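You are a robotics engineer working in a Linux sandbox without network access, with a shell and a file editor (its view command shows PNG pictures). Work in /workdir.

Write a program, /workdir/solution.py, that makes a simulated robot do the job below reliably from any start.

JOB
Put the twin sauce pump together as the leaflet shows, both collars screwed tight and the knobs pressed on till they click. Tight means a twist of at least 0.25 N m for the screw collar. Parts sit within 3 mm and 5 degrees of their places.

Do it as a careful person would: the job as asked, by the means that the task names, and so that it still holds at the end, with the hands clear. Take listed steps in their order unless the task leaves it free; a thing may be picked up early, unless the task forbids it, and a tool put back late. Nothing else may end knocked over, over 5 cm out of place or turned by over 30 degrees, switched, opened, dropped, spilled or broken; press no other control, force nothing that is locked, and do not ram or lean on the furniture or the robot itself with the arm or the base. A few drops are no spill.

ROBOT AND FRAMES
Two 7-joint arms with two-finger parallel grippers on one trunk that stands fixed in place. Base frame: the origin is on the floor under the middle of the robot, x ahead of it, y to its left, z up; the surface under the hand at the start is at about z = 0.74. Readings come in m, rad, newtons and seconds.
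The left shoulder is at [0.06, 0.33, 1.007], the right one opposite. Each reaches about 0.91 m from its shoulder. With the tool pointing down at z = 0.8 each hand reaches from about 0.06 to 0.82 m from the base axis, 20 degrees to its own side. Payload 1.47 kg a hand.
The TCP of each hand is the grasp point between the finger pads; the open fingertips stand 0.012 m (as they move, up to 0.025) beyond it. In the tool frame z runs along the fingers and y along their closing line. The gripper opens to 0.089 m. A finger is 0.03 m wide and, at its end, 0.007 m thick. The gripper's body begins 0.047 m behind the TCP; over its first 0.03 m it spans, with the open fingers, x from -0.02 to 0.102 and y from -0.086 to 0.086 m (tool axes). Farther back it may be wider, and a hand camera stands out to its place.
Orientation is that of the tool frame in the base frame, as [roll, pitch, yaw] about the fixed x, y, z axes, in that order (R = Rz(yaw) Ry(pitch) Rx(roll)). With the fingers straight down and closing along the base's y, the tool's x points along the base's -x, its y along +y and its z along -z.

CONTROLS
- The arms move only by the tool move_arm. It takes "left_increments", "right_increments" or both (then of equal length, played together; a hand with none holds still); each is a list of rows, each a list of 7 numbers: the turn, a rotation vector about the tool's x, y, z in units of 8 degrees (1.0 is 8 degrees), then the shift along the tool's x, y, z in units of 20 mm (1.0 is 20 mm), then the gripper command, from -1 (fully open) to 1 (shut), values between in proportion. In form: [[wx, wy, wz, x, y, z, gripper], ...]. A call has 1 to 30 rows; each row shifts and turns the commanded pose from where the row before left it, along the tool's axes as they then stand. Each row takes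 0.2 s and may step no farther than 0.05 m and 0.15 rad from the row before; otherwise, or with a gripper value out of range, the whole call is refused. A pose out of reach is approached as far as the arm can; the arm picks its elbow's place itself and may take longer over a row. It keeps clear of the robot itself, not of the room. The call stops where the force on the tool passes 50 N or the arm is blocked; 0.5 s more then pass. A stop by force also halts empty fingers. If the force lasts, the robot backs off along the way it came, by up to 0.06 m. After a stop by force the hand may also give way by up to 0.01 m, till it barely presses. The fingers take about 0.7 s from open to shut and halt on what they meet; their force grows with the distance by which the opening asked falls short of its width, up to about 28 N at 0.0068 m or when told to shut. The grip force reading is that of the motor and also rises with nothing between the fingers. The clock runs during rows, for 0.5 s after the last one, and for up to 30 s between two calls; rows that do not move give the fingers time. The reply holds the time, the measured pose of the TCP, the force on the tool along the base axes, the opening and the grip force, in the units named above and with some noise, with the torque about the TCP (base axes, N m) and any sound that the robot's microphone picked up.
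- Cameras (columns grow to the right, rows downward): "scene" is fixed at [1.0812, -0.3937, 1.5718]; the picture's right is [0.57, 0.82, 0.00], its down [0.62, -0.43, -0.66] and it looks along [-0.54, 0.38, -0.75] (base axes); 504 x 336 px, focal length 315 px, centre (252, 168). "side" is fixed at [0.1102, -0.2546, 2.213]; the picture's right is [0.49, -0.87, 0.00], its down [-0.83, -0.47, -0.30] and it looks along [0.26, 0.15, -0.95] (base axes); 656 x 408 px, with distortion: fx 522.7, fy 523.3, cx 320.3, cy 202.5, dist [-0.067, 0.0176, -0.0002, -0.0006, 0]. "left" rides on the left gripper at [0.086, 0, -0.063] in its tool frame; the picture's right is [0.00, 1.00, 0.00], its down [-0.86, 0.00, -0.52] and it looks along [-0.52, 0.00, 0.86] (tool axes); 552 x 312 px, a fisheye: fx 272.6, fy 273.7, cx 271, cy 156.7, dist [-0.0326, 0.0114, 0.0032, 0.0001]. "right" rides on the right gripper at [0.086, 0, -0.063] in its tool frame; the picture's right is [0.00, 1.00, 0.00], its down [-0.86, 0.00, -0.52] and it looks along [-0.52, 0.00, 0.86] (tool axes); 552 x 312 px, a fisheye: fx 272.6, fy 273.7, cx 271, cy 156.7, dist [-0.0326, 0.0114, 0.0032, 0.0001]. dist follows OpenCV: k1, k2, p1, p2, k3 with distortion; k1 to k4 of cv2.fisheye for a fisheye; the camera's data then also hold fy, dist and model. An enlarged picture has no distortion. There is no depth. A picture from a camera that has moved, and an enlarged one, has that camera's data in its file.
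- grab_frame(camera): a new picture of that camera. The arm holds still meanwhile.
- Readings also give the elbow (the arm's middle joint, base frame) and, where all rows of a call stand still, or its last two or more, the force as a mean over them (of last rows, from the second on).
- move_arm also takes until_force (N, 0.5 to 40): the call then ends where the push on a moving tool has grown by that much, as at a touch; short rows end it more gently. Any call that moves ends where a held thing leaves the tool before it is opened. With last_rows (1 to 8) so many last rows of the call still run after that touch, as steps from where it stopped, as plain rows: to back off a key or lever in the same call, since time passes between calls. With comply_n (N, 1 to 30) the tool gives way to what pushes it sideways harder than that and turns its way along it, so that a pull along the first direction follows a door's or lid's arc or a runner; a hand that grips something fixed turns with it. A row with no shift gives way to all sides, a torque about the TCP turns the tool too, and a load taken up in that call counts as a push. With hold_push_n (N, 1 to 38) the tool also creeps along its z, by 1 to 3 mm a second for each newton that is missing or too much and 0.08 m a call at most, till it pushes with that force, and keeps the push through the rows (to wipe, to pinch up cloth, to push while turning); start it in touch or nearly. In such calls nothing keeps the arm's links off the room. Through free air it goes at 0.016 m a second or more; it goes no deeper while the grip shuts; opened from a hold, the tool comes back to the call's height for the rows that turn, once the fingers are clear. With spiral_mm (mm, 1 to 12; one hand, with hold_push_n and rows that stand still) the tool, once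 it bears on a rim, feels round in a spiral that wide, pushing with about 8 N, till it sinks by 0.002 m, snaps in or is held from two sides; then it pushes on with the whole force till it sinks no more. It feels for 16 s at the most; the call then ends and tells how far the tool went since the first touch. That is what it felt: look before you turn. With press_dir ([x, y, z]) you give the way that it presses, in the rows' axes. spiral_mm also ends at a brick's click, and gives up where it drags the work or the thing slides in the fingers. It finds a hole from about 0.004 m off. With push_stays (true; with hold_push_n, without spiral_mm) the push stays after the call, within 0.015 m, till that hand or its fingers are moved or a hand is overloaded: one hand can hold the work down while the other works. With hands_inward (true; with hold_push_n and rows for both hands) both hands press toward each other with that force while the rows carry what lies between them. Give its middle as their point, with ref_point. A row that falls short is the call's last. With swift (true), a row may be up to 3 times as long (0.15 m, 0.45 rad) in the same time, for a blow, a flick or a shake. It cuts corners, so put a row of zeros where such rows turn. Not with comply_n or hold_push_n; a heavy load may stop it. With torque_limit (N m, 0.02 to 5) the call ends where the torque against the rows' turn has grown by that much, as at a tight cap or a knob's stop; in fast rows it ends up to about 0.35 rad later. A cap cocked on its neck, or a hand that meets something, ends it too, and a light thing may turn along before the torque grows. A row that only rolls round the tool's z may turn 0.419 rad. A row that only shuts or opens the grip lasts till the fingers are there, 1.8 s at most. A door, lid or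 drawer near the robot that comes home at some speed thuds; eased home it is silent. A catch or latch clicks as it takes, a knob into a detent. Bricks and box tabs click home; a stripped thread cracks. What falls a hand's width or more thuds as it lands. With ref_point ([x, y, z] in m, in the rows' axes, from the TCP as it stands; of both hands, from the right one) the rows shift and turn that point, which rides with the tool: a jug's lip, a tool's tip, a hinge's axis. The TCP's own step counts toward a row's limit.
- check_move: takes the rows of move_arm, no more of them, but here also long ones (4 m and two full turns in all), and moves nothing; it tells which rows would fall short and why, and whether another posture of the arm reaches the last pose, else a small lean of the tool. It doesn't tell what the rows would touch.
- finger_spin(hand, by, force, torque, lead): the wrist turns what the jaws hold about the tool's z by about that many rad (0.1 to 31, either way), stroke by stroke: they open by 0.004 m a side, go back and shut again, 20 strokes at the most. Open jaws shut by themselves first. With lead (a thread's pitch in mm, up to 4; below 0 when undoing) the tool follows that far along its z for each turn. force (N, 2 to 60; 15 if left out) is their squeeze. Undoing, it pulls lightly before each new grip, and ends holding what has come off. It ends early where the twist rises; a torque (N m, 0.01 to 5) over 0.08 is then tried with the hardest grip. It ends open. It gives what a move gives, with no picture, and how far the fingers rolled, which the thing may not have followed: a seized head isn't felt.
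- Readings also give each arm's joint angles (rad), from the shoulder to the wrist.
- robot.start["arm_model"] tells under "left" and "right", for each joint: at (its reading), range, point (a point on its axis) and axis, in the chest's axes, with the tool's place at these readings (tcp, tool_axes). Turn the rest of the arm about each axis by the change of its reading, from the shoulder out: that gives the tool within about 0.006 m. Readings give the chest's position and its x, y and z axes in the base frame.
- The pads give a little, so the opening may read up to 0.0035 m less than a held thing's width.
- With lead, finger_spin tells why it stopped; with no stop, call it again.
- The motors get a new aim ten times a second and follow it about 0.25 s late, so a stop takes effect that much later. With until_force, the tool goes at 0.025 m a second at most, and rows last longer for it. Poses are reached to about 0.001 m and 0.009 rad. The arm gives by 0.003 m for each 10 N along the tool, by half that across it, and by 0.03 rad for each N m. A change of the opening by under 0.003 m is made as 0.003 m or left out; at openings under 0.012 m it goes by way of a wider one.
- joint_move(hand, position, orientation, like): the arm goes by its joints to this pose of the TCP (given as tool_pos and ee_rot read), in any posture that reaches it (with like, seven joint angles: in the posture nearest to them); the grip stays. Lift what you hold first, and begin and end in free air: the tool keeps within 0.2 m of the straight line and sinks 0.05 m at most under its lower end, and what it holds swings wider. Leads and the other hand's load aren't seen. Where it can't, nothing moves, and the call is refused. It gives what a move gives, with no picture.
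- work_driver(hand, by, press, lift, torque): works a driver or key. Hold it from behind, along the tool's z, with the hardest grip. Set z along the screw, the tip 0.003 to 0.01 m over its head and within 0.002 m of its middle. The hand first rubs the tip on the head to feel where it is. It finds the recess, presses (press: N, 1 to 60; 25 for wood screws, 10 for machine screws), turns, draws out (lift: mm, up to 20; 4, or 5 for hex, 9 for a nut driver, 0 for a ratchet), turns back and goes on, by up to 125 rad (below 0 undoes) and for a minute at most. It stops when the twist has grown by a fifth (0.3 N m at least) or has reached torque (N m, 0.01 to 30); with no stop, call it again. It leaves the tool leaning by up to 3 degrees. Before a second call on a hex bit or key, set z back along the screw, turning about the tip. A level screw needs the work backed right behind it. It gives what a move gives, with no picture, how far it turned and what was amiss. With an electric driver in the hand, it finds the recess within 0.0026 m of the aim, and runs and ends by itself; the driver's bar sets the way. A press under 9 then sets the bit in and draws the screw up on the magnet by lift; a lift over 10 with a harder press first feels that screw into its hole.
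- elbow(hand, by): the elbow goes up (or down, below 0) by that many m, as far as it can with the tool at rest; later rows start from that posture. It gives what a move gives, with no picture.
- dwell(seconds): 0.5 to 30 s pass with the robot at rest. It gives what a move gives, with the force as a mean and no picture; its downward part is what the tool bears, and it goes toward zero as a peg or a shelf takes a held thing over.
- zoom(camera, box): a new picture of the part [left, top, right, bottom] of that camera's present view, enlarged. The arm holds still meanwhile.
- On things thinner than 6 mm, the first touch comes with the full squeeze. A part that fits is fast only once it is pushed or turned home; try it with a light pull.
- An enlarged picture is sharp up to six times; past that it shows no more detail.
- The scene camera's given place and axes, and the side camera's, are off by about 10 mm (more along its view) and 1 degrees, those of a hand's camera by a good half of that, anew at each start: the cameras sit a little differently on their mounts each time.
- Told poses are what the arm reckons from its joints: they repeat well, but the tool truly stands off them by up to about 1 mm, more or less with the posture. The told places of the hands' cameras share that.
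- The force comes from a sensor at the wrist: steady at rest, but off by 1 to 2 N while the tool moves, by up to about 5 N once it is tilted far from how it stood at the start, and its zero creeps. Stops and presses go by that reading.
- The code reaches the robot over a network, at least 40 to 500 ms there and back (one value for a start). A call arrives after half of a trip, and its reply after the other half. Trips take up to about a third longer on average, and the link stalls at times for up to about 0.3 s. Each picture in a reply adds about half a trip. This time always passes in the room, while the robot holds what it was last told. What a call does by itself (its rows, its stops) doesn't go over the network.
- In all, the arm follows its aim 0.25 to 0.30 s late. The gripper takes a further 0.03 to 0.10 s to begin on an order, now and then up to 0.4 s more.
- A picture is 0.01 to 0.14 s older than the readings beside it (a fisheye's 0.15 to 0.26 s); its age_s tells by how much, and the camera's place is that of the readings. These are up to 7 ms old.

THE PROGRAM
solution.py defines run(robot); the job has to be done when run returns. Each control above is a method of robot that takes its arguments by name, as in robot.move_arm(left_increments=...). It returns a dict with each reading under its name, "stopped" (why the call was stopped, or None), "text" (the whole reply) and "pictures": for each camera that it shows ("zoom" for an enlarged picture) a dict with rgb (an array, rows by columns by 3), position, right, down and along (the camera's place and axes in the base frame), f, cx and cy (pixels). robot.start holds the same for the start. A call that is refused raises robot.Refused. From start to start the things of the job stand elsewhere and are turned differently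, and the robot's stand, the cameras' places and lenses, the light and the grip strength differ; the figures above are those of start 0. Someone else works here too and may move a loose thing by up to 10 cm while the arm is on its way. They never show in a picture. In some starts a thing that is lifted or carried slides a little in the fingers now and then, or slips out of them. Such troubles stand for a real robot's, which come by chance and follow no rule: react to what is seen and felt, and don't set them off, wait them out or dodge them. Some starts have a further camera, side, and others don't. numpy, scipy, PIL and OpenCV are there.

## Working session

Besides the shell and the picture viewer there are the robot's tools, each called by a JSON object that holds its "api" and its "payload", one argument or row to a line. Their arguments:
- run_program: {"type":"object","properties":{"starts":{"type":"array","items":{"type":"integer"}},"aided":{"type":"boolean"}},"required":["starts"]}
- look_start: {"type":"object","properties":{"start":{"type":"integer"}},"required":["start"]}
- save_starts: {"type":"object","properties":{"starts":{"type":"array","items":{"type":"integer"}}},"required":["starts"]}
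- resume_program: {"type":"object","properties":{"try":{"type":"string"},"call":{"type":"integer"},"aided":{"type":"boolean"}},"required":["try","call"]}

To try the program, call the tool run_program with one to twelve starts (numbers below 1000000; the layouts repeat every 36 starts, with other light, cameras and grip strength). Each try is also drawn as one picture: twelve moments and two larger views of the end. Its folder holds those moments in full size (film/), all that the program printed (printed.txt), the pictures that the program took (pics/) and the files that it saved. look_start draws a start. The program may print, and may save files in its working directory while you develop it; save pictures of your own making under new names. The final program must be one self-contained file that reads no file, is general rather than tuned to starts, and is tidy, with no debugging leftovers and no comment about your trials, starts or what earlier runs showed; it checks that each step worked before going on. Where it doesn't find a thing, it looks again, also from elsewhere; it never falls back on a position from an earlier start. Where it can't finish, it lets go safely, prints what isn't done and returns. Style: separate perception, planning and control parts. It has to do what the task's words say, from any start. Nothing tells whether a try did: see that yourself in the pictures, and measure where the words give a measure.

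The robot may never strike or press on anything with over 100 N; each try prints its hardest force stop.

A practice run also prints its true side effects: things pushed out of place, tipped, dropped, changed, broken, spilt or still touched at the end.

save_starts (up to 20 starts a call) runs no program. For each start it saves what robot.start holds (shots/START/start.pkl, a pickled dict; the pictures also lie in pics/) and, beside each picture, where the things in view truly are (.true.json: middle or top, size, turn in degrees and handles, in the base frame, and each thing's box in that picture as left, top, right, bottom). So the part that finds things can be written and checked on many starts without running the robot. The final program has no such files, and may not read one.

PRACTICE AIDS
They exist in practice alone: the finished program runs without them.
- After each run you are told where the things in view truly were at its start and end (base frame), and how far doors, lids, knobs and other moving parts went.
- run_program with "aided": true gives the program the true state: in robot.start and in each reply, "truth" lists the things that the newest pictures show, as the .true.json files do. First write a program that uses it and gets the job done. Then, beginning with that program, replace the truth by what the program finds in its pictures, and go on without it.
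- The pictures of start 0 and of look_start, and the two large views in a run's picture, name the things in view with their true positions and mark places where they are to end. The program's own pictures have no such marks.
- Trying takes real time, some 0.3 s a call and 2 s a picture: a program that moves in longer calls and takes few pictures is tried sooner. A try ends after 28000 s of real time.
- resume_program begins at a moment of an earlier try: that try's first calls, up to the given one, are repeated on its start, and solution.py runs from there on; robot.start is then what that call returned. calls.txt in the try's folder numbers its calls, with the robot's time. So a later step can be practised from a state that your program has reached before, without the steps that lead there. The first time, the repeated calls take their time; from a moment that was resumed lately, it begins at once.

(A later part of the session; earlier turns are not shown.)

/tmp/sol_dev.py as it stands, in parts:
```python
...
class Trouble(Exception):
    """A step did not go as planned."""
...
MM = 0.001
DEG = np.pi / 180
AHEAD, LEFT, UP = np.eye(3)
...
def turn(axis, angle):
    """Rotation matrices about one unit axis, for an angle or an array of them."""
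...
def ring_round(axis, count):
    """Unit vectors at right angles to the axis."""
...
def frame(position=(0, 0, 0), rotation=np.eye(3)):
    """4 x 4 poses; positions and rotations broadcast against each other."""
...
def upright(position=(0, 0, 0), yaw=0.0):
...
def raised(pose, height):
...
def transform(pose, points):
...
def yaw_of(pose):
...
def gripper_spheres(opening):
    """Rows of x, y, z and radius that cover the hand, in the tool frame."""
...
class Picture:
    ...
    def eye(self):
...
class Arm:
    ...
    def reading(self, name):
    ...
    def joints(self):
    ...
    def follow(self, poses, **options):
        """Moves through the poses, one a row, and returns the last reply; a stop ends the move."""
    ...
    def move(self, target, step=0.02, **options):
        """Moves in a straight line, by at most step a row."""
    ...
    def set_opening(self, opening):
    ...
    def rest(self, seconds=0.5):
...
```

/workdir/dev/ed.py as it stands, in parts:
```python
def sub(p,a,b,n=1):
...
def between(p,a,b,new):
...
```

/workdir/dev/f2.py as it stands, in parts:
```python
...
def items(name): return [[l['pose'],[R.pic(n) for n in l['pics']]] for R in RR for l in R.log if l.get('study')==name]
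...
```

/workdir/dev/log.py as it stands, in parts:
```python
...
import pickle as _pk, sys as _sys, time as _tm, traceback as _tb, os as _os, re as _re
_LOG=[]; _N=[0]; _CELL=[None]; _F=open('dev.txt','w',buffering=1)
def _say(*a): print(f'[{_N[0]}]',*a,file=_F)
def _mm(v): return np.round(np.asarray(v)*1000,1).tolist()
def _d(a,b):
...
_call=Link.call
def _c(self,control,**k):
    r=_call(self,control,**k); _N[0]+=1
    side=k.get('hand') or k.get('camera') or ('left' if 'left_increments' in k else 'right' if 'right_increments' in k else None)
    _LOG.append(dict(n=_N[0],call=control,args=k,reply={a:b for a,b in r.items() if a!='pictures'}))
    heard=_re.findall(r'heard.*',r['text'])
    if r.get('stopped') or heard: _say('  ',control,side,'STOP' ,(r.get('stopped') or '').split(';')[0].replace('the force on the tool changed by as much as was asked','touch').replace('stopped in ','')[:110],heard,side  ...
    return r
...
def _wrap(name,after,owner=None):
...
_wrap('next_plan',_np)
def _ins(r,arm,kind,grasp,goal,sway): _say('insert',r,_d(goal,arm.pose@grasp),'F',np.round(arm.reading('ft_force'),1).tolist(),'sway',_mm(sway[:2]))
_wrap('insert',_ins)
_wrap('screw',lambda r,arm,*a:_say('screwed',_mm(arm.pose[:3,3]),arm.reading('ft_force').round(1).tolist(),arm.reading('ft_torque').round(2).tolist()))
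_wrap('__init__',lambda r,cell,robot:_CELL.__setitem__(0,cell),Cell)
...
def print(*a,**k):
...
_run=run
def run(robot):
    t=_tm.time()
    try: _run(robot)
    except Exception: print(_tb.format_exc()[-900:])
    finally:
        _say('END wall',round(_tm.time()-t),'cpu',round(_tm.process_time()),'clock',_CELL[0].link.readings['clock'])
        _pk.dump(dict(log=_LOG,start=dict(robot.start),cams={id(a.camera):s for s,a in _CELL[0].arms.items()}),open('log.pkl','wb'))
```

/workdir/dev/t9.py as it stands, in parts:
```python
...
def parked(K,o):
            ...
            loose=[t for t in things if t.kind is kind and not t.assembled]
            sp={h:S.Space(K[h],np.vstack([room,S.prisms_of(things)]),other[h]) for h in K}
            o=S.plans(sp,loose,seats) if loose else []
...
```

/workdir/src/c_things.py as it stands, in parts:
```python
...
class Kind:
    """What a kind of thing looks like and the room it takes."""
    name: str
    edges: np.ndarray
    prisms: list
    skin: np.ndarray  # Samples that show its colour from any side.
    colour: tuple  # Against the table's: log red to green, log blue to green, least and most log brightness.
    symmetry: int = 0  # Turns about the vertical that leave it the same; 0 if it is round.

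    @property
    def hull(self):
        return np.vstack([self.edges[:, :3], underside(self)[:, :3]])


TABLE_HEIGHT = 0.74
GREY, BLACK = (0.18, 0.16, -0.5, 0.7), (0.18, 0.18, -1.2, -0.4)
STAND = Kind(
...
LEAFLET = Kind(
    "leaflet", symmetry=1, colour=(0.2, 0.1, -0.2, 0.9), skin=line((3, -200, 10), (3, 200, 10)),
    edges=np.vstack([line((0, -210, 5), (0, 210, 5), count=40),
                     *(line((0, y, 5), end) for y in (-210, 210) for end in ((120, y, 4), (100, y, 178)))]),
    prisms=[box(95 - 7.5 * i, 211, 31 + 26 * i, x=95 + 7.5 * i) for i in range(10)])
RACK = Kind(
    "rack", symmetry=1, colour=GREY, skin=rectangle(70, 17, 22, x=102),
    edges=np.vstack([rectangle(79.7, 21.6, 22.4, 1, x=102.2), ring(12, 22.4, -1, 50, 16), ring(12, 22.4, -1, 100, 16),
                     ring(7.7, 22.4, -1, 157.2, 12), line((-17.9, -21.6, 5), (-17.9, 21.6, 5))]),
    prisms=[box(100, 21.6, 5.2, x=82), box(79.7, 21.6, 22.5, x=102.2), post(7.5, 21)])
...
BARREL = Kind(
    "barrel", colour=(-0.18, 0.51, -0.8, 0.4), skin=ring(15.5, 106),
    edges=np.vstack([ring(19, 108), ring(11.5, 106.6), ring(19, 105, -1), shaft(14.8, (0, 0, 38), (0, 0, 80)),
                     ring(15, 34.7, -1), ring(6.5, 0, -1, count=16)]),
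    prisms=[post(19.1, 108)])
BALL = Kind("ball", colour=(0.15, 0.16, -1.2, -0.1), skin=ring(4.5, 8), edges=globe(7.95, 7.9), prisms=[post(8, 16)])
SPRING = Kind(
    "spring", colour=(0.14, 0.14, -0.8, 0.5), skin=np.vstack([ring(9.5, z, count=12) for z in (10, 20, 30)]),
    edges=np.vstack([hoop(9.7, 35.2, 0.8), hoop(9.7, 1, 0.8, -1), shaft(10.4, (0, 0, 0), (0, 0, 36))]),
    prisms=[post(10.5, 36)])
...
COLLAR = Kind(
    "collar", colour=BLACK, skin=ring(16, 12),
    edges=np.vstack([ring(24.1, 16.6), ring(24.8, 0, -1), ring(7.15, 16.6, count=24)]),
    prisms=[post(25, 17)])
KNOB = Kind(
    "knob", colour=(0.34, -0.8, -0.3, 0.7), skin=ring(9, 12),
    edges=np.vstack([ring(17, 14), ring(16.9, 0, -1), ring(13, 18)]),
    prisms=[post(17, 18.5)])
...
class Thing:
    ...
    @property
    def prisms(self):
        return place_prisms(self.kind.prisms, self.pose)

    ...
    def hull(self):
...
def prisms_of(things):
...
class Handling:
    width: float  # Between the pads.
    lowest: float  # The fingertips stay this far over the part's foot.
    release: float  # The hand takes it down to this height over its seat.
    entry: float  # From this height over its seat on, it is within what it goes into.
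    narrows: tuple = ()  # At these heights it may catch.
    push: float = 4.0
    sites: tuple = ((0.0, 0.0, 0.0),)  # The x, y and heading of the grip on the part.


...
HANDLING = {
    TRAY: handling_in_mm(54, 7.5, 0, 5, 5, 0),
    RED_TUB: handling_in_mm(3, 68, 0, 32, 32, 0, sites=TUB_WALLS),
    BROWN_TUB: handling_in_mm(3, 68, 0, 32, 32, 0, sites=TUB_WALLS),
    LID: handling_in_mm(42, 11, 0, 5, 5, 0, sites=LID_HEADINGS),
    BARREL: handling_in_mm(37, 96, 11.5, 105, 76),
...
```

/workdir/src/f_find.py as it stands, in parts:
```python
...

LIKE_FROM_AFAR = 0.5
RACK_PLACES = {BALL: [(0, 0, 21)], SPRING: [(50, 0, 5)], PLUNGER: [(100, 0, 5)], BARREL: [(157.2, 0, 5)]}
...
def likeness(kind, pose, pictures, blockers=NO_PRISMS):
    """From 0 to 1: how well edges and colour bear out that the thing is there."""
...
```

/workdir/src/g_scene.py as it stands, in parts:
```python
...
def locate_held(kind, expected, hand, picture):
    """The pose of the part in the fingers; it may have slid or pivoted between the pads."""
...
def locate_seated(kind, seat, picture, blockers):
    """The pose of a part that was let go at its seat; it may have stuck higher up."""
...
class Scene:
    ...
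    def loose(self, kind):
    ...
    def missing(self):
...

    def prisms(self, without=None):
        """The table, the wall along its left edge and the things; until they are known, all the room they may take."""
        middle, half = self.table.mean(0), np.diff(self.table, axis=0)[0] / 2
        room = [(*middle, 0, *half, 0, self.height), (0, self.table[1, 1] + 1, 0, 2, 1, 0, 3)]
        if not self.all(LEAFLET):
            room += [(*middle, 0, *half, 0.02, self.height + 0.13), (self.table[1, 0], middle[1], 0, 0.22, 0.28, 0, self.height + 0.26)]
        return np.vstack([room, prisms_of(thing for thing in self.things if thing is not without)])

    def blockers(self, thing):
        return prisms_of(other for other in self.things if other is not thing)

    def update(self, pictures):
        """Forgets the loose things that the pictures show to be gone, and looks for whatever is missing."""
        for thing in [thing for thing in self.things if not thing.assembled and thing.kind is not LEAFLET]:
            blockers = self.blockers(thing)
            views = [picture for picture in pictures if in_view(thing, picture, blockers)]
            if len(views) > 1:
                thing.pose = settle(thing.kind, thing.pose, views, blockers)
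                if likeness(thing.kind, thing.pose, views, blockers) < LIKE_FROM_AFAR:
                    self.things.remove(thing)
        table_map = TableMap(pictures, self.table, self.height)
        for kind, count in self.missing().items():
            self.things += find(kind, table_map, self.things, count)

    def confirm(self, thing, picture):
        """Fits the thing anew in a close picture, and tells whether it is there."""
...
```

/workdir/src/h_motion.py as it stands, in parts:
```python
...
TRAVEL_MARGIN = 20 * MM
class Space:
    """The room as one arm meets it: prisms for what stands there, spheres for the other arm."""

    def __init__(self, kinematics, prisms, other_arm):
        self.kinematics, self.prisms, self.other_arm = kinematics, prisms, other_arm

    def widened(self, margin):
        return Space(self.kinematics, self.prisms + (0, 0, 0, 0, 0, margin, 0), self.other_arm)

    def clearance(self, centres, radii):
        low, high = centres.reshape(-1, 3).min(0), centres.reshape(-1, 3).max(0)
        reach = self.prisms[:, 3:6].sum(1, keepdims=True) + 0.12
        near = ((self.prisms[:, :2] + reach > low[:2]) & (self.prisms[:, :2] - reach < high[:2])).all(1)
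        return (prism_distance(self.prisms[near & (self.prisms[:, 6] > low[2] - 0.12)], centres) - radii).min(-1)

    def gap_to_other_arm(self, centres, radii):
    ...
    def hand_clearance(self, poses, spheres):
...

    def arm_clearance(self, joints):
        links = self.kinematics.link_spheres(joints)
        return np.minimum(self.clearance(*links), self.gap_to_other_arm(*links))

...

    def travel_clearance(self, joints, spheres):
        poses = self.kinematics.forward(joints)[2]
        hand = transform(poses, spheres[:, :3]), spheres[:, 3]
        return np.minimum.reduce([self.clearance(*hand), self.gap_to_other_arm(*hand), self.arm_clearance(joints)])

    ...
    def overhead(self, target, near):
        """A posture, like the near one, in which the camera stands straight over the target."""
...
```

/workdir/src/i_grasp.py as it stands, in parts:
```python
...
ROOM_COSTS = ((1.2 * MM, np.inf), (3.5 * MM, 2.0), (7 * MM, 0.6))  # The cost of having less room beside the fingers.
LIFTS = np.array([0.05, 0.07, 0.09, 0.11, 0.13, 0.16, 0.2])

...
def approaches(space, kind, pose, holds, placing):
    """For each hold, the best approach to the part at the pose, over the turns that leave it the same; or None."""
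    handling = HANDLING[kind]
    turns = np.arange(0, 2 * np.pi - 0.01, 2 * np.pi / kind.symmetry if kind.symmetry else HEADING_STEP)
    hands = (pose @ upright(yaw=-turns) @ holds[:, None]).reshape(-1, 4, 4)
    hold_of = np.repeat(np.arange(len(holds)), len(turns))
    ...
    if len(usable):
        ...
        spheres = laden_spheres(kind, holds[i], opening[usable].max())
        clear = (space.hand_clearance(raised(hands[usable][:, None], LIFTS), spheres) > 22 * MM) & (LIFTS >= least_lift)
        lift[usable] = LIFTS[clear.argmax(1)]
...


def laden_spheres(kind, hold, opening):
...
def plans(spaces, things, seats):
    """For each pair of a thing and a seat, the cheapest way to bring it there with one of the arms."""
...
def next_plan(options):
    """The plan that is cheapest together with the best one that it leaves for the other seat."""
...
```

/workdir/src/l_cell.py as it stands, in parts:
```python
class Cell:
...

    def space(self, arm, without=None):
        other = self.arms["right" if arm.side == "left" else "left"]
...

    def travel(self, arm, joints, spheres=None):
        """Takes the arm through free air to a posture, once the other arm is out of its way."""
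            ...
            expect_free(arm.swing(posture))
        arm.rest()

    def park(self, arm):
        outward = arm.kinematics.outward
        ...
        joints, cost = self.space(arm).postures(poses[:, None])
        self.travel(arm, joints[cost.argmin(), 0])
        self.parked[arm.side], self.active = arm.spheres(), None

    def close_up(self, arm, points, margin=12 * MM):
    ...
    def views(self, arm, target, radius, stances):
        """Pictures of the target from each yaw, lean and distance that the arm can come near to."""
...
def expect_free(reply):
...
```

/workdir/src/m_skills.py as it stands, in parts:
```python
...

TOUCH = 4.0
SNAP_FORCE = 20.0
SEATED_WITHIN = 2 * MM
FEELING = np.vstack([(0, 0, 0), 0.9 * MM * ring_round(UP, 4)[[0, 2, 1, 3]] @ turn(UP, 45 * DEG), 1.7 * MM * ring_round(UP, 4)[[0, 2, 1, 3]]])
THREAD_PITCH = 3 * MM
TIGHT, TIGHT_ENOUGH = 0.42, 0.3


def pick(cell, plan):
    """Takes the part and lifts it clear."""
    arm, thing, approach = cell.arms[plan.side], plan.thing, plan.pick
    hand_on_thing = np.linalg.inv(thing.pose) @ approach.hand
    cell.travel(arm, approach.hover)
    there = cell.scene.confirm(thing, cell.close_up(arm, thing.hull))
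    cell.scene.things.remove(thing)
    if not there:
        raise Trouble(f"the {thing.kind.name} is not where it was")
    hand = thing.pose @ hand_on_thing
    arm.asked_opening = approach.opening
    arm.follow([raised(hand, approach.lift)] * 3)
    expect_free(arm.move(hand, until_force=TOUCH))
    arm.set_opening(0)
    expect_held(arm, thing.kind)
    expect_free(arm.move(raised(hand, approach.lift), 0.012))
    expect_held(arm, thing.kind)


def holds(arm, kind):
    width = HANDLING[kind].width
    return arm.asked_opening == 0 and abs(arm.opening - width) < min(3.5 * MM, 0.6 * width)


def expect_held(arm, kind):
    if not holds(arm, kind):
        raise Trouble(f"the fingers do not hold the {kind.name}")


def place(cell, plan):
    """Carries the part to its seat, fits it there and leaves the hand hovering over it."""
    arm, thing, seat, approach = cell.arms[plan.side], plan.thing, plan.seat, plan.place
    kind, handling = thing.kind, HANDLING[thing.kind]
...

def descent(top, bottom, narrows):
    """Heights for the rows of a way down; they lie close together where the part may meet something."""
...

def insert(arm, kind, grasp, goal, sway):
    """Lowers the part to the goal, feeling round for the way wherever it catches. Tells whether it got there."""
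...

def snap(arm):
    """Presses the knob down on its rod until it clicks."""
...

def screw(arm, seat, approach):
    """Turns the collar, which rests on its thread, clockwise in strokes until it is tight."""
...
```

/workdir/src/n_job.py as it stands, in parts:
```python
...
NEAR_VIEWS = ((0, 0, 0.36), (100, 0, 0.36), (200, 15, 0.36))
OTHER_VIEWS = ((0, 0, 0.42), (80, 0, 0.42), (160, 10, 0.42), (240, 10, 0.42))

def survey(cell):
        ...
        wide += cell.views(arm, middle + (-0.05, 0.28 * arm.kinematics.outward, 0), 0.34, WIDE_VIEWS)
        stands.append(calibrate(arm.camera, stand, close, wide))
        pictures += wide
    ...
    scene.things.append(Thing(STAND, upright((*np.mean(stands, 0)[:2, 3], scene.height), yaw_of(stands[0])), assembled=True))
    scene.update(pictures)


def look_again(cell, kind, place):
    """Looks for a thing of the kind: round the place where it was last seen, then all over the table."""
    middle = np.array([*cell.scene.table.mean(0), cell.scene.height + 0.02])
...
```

View /workdir/v/m.png

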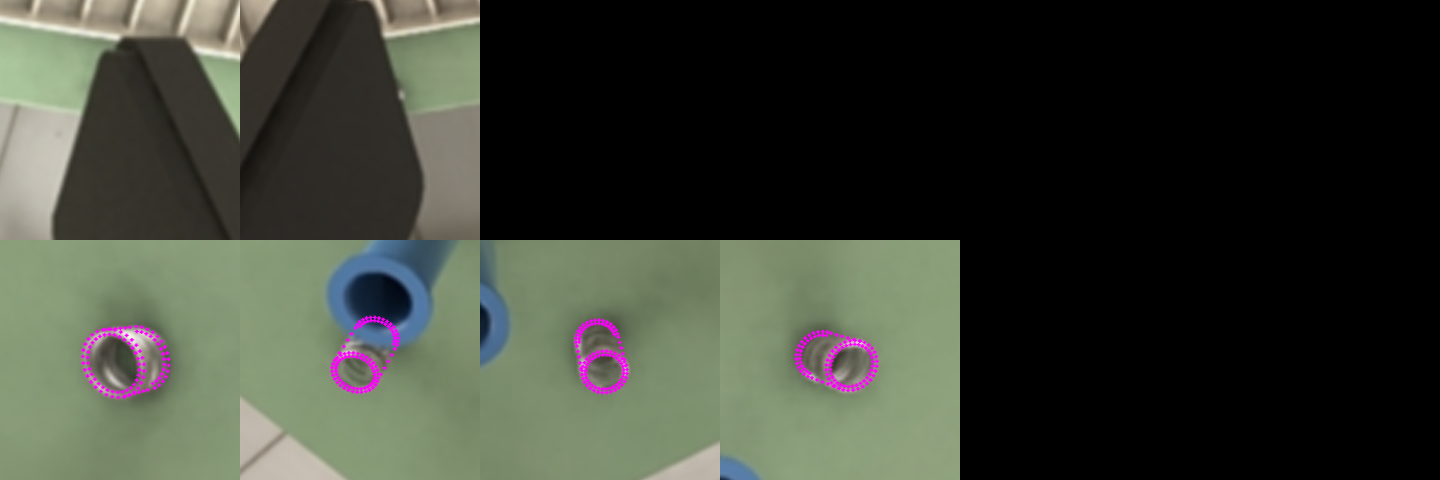

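View /workdir/v/n.png

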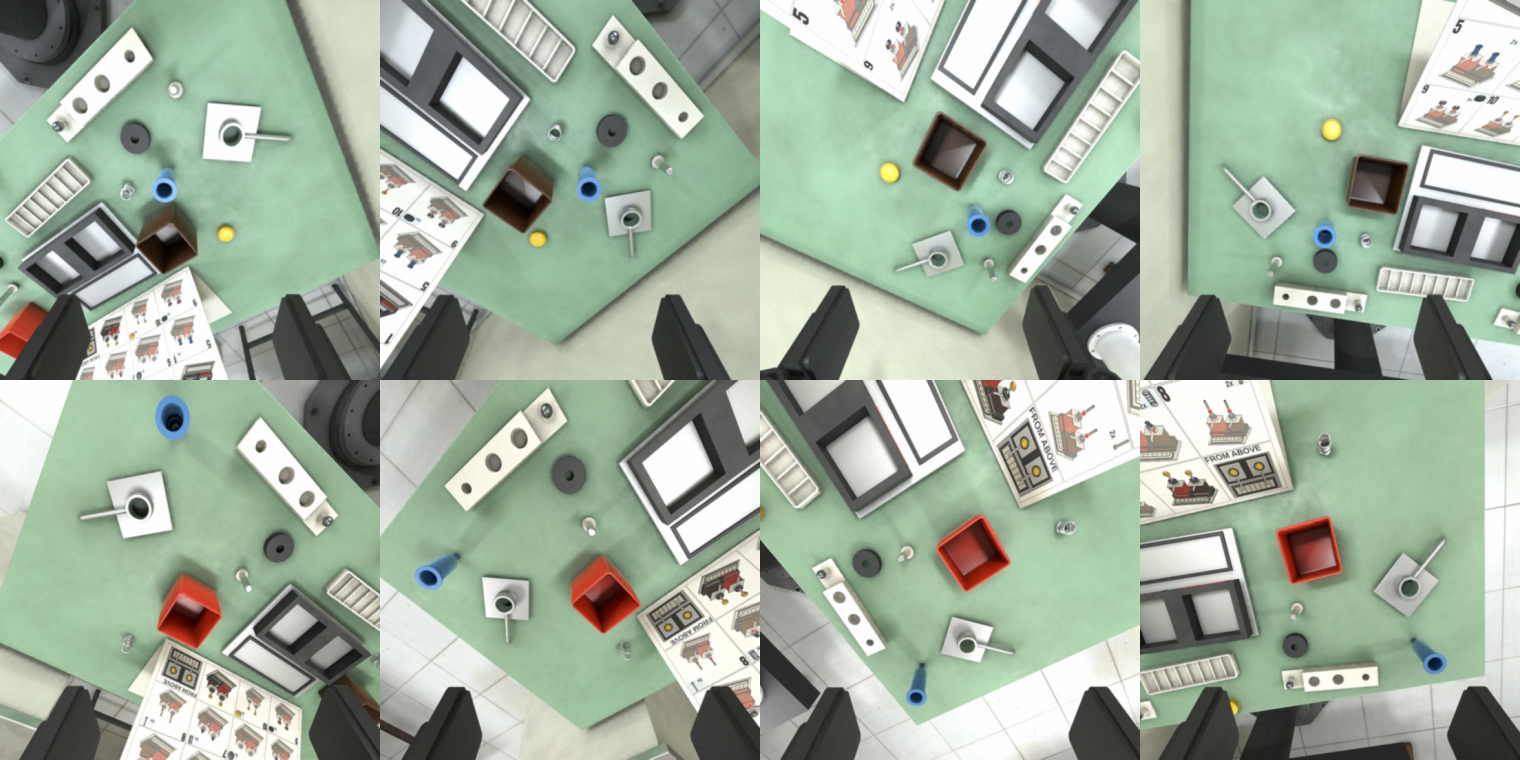

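```bash
cd /workdir/dev; python3 - <<'EOF'
from ed import *
sub('f_find.py','LIKE_FROM_AFAR = 0.5','LIKE_FROM_AFAR = 0.58')
# ---- scene
sub('g_scene.py','''    def blockers(self, thing):''','''    def ceiling(self):
        """The height up to which loose things stand; any of them may have been moved since it was seen."""
        return self.height + max(prism[6] for thing in self.things + [Thing(RACK, np.eye(4))]
                                 if not thing.assembled and thing.kind is not LEAFLET for prism in thing.kind.prisms)

    def blockers(self, thing):''')
sub('g_scene.py','''                if likeness(thing.kind, thing.pose, views, blockers) < LIKE_FROM_AFAR:''','''                if likeness(thing.kind, thing.pose, views, blockers) < LIKE_FROM_AFAR - 0.08:''')
# ---- space
between('h_motion.py','    """The room as one arm meets it','    def clearance','''    """The room as one arm meets it: prisms for what stands there, spheres for the other arm, and the least height to travel at."""

    def __init__(self, kinematics, prisms, other_arm, floor):
        self.kinematics, self.prisms, self.other_arm, self.floor = kinematics, prisms, other_arm, floor

    def widened(self, margin):
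        return Space(self.kinematics, self.prisms + (0, 0, 0, 0, 0, margin, 0), self.other_arm, self.floor)

''')
sub('h_motion.py','''    def arm_clearance(self, joints):''','''    def hover_clearance(self, poses, spheres):
        centres, radii = transform(poses, spheres[:, :3]), spheres[:, 3]
        return np.minimum(self.clearance(centres, radii), (centres[..., 2] - radii).min(-1) - self.floor)

    def arm_clearance(self, joints):''')
sub('h_motion.py','''        hand = transform(poses, spheres[:, :3]), spheres[:, 3]
        return np.minimum.reduce([self.clearance(*hand), self.gap_to_other_arm(*hand), self.arm_clearance(joints)])''','''        to_other_arm = self.gap_to_other_arm(transform(poses, spheres[:, :3]), spheres[:, 3])
        return np.minimum.reduce([self.hover_clearance(poses, spheres), to_other_arm, self.arm_clearance(joints)])''')
sub('i_grasp.py','clear = (space.hand_clearance(','clear = (space.hover_clearance(')
sub('i_grasp.py','0.11, 0.13, 0.16, 0.2])','0.11, 0.135, 0.16, 0.2])')
between('l_cell.py','    def space(','    def travel','''    def space(self, arm):
        other = self.arms["right" if arm.side == "left" else "left"]
        return Space(arm.kinematics, self.scene.prisms(), self.parked.get(other.side, other.spheres()), self.scene.ceiling())

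''')
sub('g_scene.py','def prisms(self, without=None):','def prisms(self):')
sub('g_scene.py','prisms_of(thing for thing in self.things if thing is not without)])','prisms_of(self.things)])')
sub('c_things.py','''    push: float = 4.0
''','')
sub('c_things.py','''    @property
    def pose(self):
        return self.base.thing.pose''','''    @property
    def bases(self):
        return [seat.thing for seat in (self.base, self.guide) if seat]

    @property
    def pose(self):
        return self.base.thing.pose''')
between('m_skills.py','TOUCH = 4.0','def descent','''TOUCH = 4.0
LOOK_HEIGHT = 50 * MM
SNAP_FORCE = 20.0
SEATED_WITHIN = 2 * MM
FEELING = np.vstack([(0, 0, 0), 0.9 * MM * ring_round(UP, 4)[[0, 2, 1, 3]] @ turn(UP, 45 * DEG), 1.7 * MM * ring_round(UP, 4)[[0, 2, 1, 3]]])
THREAD_PITCH = 3 * MM
TIGHT, TIGHT_ENOUGH = 0.42, 0.3


class Transfer:
    """Brings one part to its seat, as a plan has it."""

    def __init__(self, cell, plan):
        self.cell, self.scene, self.plan, self.arm = cell, cell.scene, plan, cell.arms[plan.side]
        self.thing, self.seat, self.kind, self.handling = plan.thing, plan.seat, plan.thing.kind, HANDLING[plan.thing.kind]
        self.grasp = np.linalg.inv(plan.hold)  # The part's pose in the tool frame.
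        self.hand_at_pick = np.linalg.inv(self.thing.pose) @ plan.pick.hand
        self.part_at_release = np.linalg.inv(self.seat.pose) @ plan.place.hand @ self.grasp

    def run(self):
        self.measure_seat()
        self.pick()
        self.carry_to(self.plan.place)
        self.fit()
        self.release(self.plan.place)
        self.check()

    def measure_seat(self):
        """Measures what the part goes onto, from the very posture in which the part will be brought."""
        self.cell.travel(self.arm, self.plan.place.hover)
        tops = [base.hull[base.hull[:, 2] > base.hull[:, 2].max() - 45 * MM] for base in self.seat.bases]
        picture = self.cell.close_up(self.arm, np.vstack(tops))
        for base in self.seat.bases:
            if not self.scene.confirm(base, picture):
                raise Trouble(f"the {base.kind.name} is not where it was")

    def pick(self):
        arm, approach = self.arm, self.plan.pick
        self.cell.travel(arm, approach.hover, settle=False)
        arm.set_opening(approach.opening)
        expect_free(arm.move(raised(approach.hand, LOOK_HEIGHT), 0.015))
        there = self.scene.confirm(self.thing, self.cell.close_up(arm, self.thing.hull))
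        self.scene.things.remove(self.thing)
        if not there:
            raise Trouble(f"the {self.kind.name} is not where it was")
        hand = self.thing.pose @ self.hand_at_pick
        arm.follow([raised(hand, LOOK_HEIGHT)])
        expect_free(arm.move(hand, until_force=TOUCH))
        arm.set_opening(0)
        self.expect_held()
        expect_free(arm.move(raised(hand, approach.lift), 0.012))
        self.expect_held()

    def holds(self):
        width = self.handling.width
        return self.arm.asked_opening == 0 and abs(self.arm.opening - width) < min(3.5 * MM, 0.6 * width)

    def expect_held(self):
        if not self.holds():
            raise Trouble(f"the fingers do not hold the {self.kind.name}")

    def carry_to(self, approach):
        self.cell.travel(self.arm, approach.hover, laden_spheres(self.kind, np.linalg.inv(self.grasp), self.handling.width))

    def measure_grasp(self):
        self.expect_held()
        held = Thing(self.kind, self.arm.pose @ self.grasp)
        pose = locate_held(self.kind, held.pose, self.arm.pose, self.cell.close_up(self.arm, held.hull))
        self.grasp = np.linalg.inv(self.arm.pose) @ pose

    def fit(self):
        """Lowers the part into its seat and makes it fast there."""
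        goal = self.seat.pose @ self.part_at_release
        sway = (self.seat.bases[-1].position - self.seat.bases[0].position) * (1, 1, 0)
        for _ in range(3):
            self.measure_grasp()
            if self.insert(goal, sway):
                break
            self.arm.move(raised(goal @ np.linalg.inv(self.grasp), self.plan.place.lift), 0.012)
        else:
            raise Trouble(f"the {self.kind.name} does not go home")
        if self.kind is COLLAR:
            screw(self.arm, self.seat.pose, self.plan.place)
        if self.kind is KNOB:
            snap(self.arm)
        self.thing.pose, self.thing.assembled, self.seat.thing = self.seat.pose, True, self.thing

    def insert(self, goal, sway):
        """Lowers the part to the goal, feeling round for the way wherever it catches. Tells whether it got there."""
        arm, handling = self.arm, self.handling
        narrows = np.array(handling.narrows) - handling.release
        hand = goal @ np.linalg.inv(self.grasp)
        height = max(handling.entry - handling.release, 0) + 4 * MM
        bottom = -2.5 * MM if np.isclose(narrows, 0).any() else 0.0
        arm.move(raised(hand, arm.aim[2, 3] - hand[2, 3]))
        expect_free(arm.move(frame(sway) @ raised(hand, height), until_force=TOUCH))
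        lag = 0.7 * ((arm.aim - arm.pose) @ self.grasp)[:3, 3] * (1, 1, 0)
        for aside in FEELING @ goal[:3, :3].T:
            heights = descent(height, bottom, narrows)[:, None]
            path = frame(heights * UP + np.clip(heights / 0.05, 0, 1) * sway + lag + aside) @ hand
            if aside.any():
                arm.follow([raised(arm.aim, 3 * MM), path[0]])
            arm.follow(path, until_force=TOUCH)
            self.expect_held()
            height = arm.pose[2, 3] - hand[2, 3]
            if height < SEATED_WITHIN:
                return True
            height += 3 * MM
        return False

    def release(self, approach):
        self.arm.set_opening(approach.opening)
        self.scene.things.append(self.thing)
        expect_free(self.arm.move(raised(self.arm.aim, min(approach.lift, 0.07)), 0.012))

    def check(self):
        """Looks whether the part sits as it should."""
        arm, thing, seat = self.arm, self.thing, self.seat
        if self.kind not in (BALL, SPRING):
            pose = locate_seated(self.kind, seat.pose, self.cell.close_up(arm, thing.hull), self.scene.blockers(thing))
            thing.pose = upright((*pose[:2, 3], seat.pose[2, 3]), yaw_of(pose))
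        self.rise()
        if self.kind in (BALL, SPRING, BARREL):
            mouth = (thing if self.kind is BARREL else seat.base.thing).position + 108 * MM * UP
            self.cell.travel(arm, self.cell.space(arm).overhead(mouth, arm.joints))
            self.cell.close_up(arm, mouth[None], 22 * MM)

    def rise(self):
        """Takes the hand straight up until it is clear to travel."""
        arm, lifts = self.arm, np.arange(0, 0.2, 0.01)
        spheres = laden_spheres(self.kind, np.linalg.inv(self.grasp), arm.opening) if self.holds() else gripper_spheres(arm.opening)
        clear = self.cell.space(arm).hover_clearance(raised(arm.aim, lifts), spheres) > TRAVEL_MARGIN
        if not clear[0]:
            expect_free(arm.move(raised(arm.aim, lifts[clear.argmax() if clear.any() else -1]), 0.015))

    def put_back(self):
        """Sets the part down where it was taken from."""
        self.rise()
        self.carry_to(self.plan.pick)
        self.measure_grasp()
        hand = self.thing.pose @ self.hand_at_pick @ np.linalg.inv(self.plan.hold) @ np.linalg.inv(self.grasp)
        self.arm.move(raised(hand, self.arm.aim[2, 3] - hand[2, 3]))
        self.arm.follow(raised(hand, descent(self.arm.aim[2, 3] - hand[2, 3], -2.5 * MM, [0])), until_force=TOUCH)
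        self.release(self.plan.pick)

    def abandon(self):
        """Leaves the hand empty and clear of everything, after a trouble."""
        if self.holds():
            self.put_back()
        elif self.arm.asked_opening == 0:
            self.arm.set_opening(self.plan.pick.opening)
        self.rise()


''')
between('m_skills.py','def insert(arm','def snap','')
between('m_skills.py','def screw(','','''def twist(arm, centre):
    """The counter-clockwise torque on the hand about the vertical through the centre."""
    return (arm.reading("ft_torque") + np.cross(arm.pose[:3, 3] - centre, arm.reading("ft_force")))[2]


def screw(arm, seat, approach):
    """Turns the collar, which rests on its thread, clockwise in strokes until it is tight."""
    start = raised(arm.aim, -1 * MM)
    axis, lowest = frame(seat[:3, 3]), start[2, 3] - 1.8 * MM
    turned, zero = 0.0, twist(arm, seat[:3, 3])
    while turned < 3.2 * 2 * np.pi:
        angles = np.linspace(0, approach.stroke, int(approach.stroke / 0.09) + 2)[1:]
        helix = axis @ upright(np.outer(-angles / (2 * np.pi) * THREAD_PITCH, UP), -angles) @ np.linalg.inv(axis) @ start
        reply = arm.follow(helix, torque_limit=TIGHT)
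        print("stroke", round(turned, 2), round(twist(arm, seat[:3, 3]) - zero, 3), arm.reading("ft_force").round(1), (arm.pose[:3, 3] * 1000).round(1), round(arm.opening, 4))
        if reply["stopped"]:
            arm.rest()
            print("rest", round(twist(arm, seat[:3, 3]) - zero, 3))
            return
        turned += approach.stroke
        arm.set_opening(approach.opening)
        start = raised(start, max(-approach.stroke / (2 * np.pi) * THREAD_PITCH, lowest - start[2, 3]))
        expect_free(arm.follow(axis @ upright(yaw=np.linspace(-approach.stroke, 0, int(approach.stroke / 0.14) + 2)) @ np.linalg.inv(axis) @ start))
        zero = twist(arm, seat[:3, 3])
        arm.set_opening(0)
    raise Trouble("the collar does not get tight")


''')
sub('l_cell.py','def travel(self, arm, joints, spheres=None):','def travel(self, arm, joints, spheres=None, settle=True):')
sub('l_cell.py','''        arm.rest()

    def park''','''        if settle:
            arm.rest()

    def park''')
sub('l_cell.py','self.travel(arm, joints[cost.argmin(), 0])','self.travel(arm, joints[cost.argmin(), 0], settle=False)')
# ---- job
sub('n_job.py','''OTHER_VIEWS''','''FRONT_VIEWS = ((60, 0, 0.42), (160, 0, 0.42))
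OTHER_VIEWS''')
sub('n_job.py','''        stands.append(calibrate''','''        wide += cell.views(arm, middle - 0.2 * AHEAD, 0.26, FRONT_VIEWS)
        stands.append(calibrate''')
sub('n_job.py','''    scene.update(pictures)

''','''    scene.update(pictures)
    for kind in scene.missing():
        look_again(cell, kind)

''')
between('n_job.py','def look_again','def run(','''def look_again(cell, kind, last_seen=None):
    """Looks for a missing thing of the kind: round the place where it was last seen, then all over the table."""
    middle = np.array([*cell.scene.table.mean(0), cell.scene.height + 0.02])
    spots = [(middle + (x, y, 0), 0.26, OTHER_VIEWS) for x, y in ((-0.05, 0.3), (-0.17, 0), (-0.05, -0.3))]
    if last_seen is not None:
        place = np.array([*last_seen[:2], middle[2]])
        spots = [(place, 0.19, NEAR_VIEWS)] + sorted(spots, key=lambda spot: np.linalg.norm(spot[0] - place))
    for target, radius, stances in spots:
        if kind in cell.scene.missing():
            cell.scene.update(cell.views(cell.arms["left" if target[1] > 0.03 else "right"], target, radius, stances))


def fill(cell, seats):
    """Does one step of the leaflet."""
    troubles, last_seen = 0, None
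    while empty := [seat for seat in seats if seat.thing is None]:
        kind = empty[0].kind
        look_again(cell, kind, last_seen)
        things = cell.scene.loose(kind)
        if not things:
            raise Trouble(f"no {kind.name} was found")
        options = plans({side: cell.space(arm) for side, arm in cell.arms.items()}, things, [seat for seat in empty if seat.kind is kind])
        if not options:
            raise Trouble(f"there is no way to bring the {kind.name} to its place")
        transfer = Transfer(cell, next_plan(options))
        last_seen = transfer.thing.position
        try:
            transfer.run()
        except Trouble as trouble:
            print(f"Trouble: {trouble}")
            transfer.abandon()
            troubles += 1
            if troubles > 3:
                raise


''')
L='/workdir/dev/log.py'
between(L,'def _ins(','_wrap(\'screw\'','''def _ins(r,t,goal,sway): _say('insert',r,_d(goal,t.arm.pose@t.grasp),'F',np.round(t.arm.reading('ft_force'),1).tolist(),'sway',_mm(sway[:2]))
_wrap('insert',_ins,Transfer)
''')
sub(L,'''    heard=_re''','''    for t in r.get('truth') or []:
        key=(t['name'],); c=np.array(t['centre']); known=_SEEN.setdefault(key,[])
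        if not any(np.linalg.norm(c-o)<.004 for o in known):
            if len(known)>=(1 if t['name'] in('drip tray','red tub','brown tub','pump stand','push knob','screw collar') else 2) and c[2]<.83 and not any(np.linalg.norm(c-np.array(self.readings[s+'_tool_pos']))<.07 and self.readings[s+'_finger_force']>5 for s in('left','right')): _say('  TRUTH new',t['name'],_mm(c),t.get('yaw'),_mm(t.get('size',0)))
            known.append(c)
    heard=_re''')
sub(L,'_LOG=[];','_SEEN={}; _LOG=[];')
sub(L,'''def _c(self,control,**k):
''','''def _c(self,control,**k):
    if not _SEEN:
        for t in self.readings.get('truth') or []: _SEEN.setdefault((t['name'],),[]).append(np.array(t['centre']))
''')
sub('/workdir/dev/t9.py','other[h]) for h in K}','other[h],.74+max(p[6] for t in things if not t.assembled and t.kind is not S.LEAFLET and t.kind is not S.STAND for p in t.kind.prisms)) for h in K}')
EOF
(python3 t9.py "[0,28,4,9,14,15,19]" > /tmp/a.txt &) ; python3 t9.py "[22,25,27,31,12,6,21]" > /tmp/b.txt; sleep 10; cat /tmp/a.txt /tmp/b.txt; python3 build.py log.py
```

```text
0 18  coll:r0/0.0/0.0s150 coll:l0/0.0/0.0s150
28 14  coll:r20/0.0/0.6s120 coll:r30/0.0/1.2s90
4 17  coll:l0/0.0/0.0s150 coll:r0/0.0/0.0s150
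9 14  lid:l20/1.6/0.0 coll:l20/0.0/0.1s150 coll:r30/0.0/0.6s120
14 17  coll:l0/0.0/0.0s150 coll:r20/0.0/0.8s110
15 13  coll:r10/0.0/0.0s150 coll:r30/0.0/0.7s120
19 15  coll:r20/0.0/0.2s140 coll:r30/0.0/0.8s110
22 12  coll:l30/0.0/0.8s110 coll:r30/0.0/1.0s100
25 21  coll:r0/0.0/0.0s150 coll:l0/0.0/0.0s150
27 17  coll:r0/0.0/0.0s150 coll:l20/0.0/0.2s140
31 15  coll:r0/0.0/0.0s150 coll:l20/0.0/0.6s120
12 16  coll:r0/0.0/0.0s150 coll:r0/0.0/0.0s150 !!knob(0)
6 19  coll:r0/0.0/0.0s150 coll:l0/0.0/0.0s150
21 16  coll:r0/0.0/0.0s150 coll:r20/0.0/0.0s150
1682 lines
```

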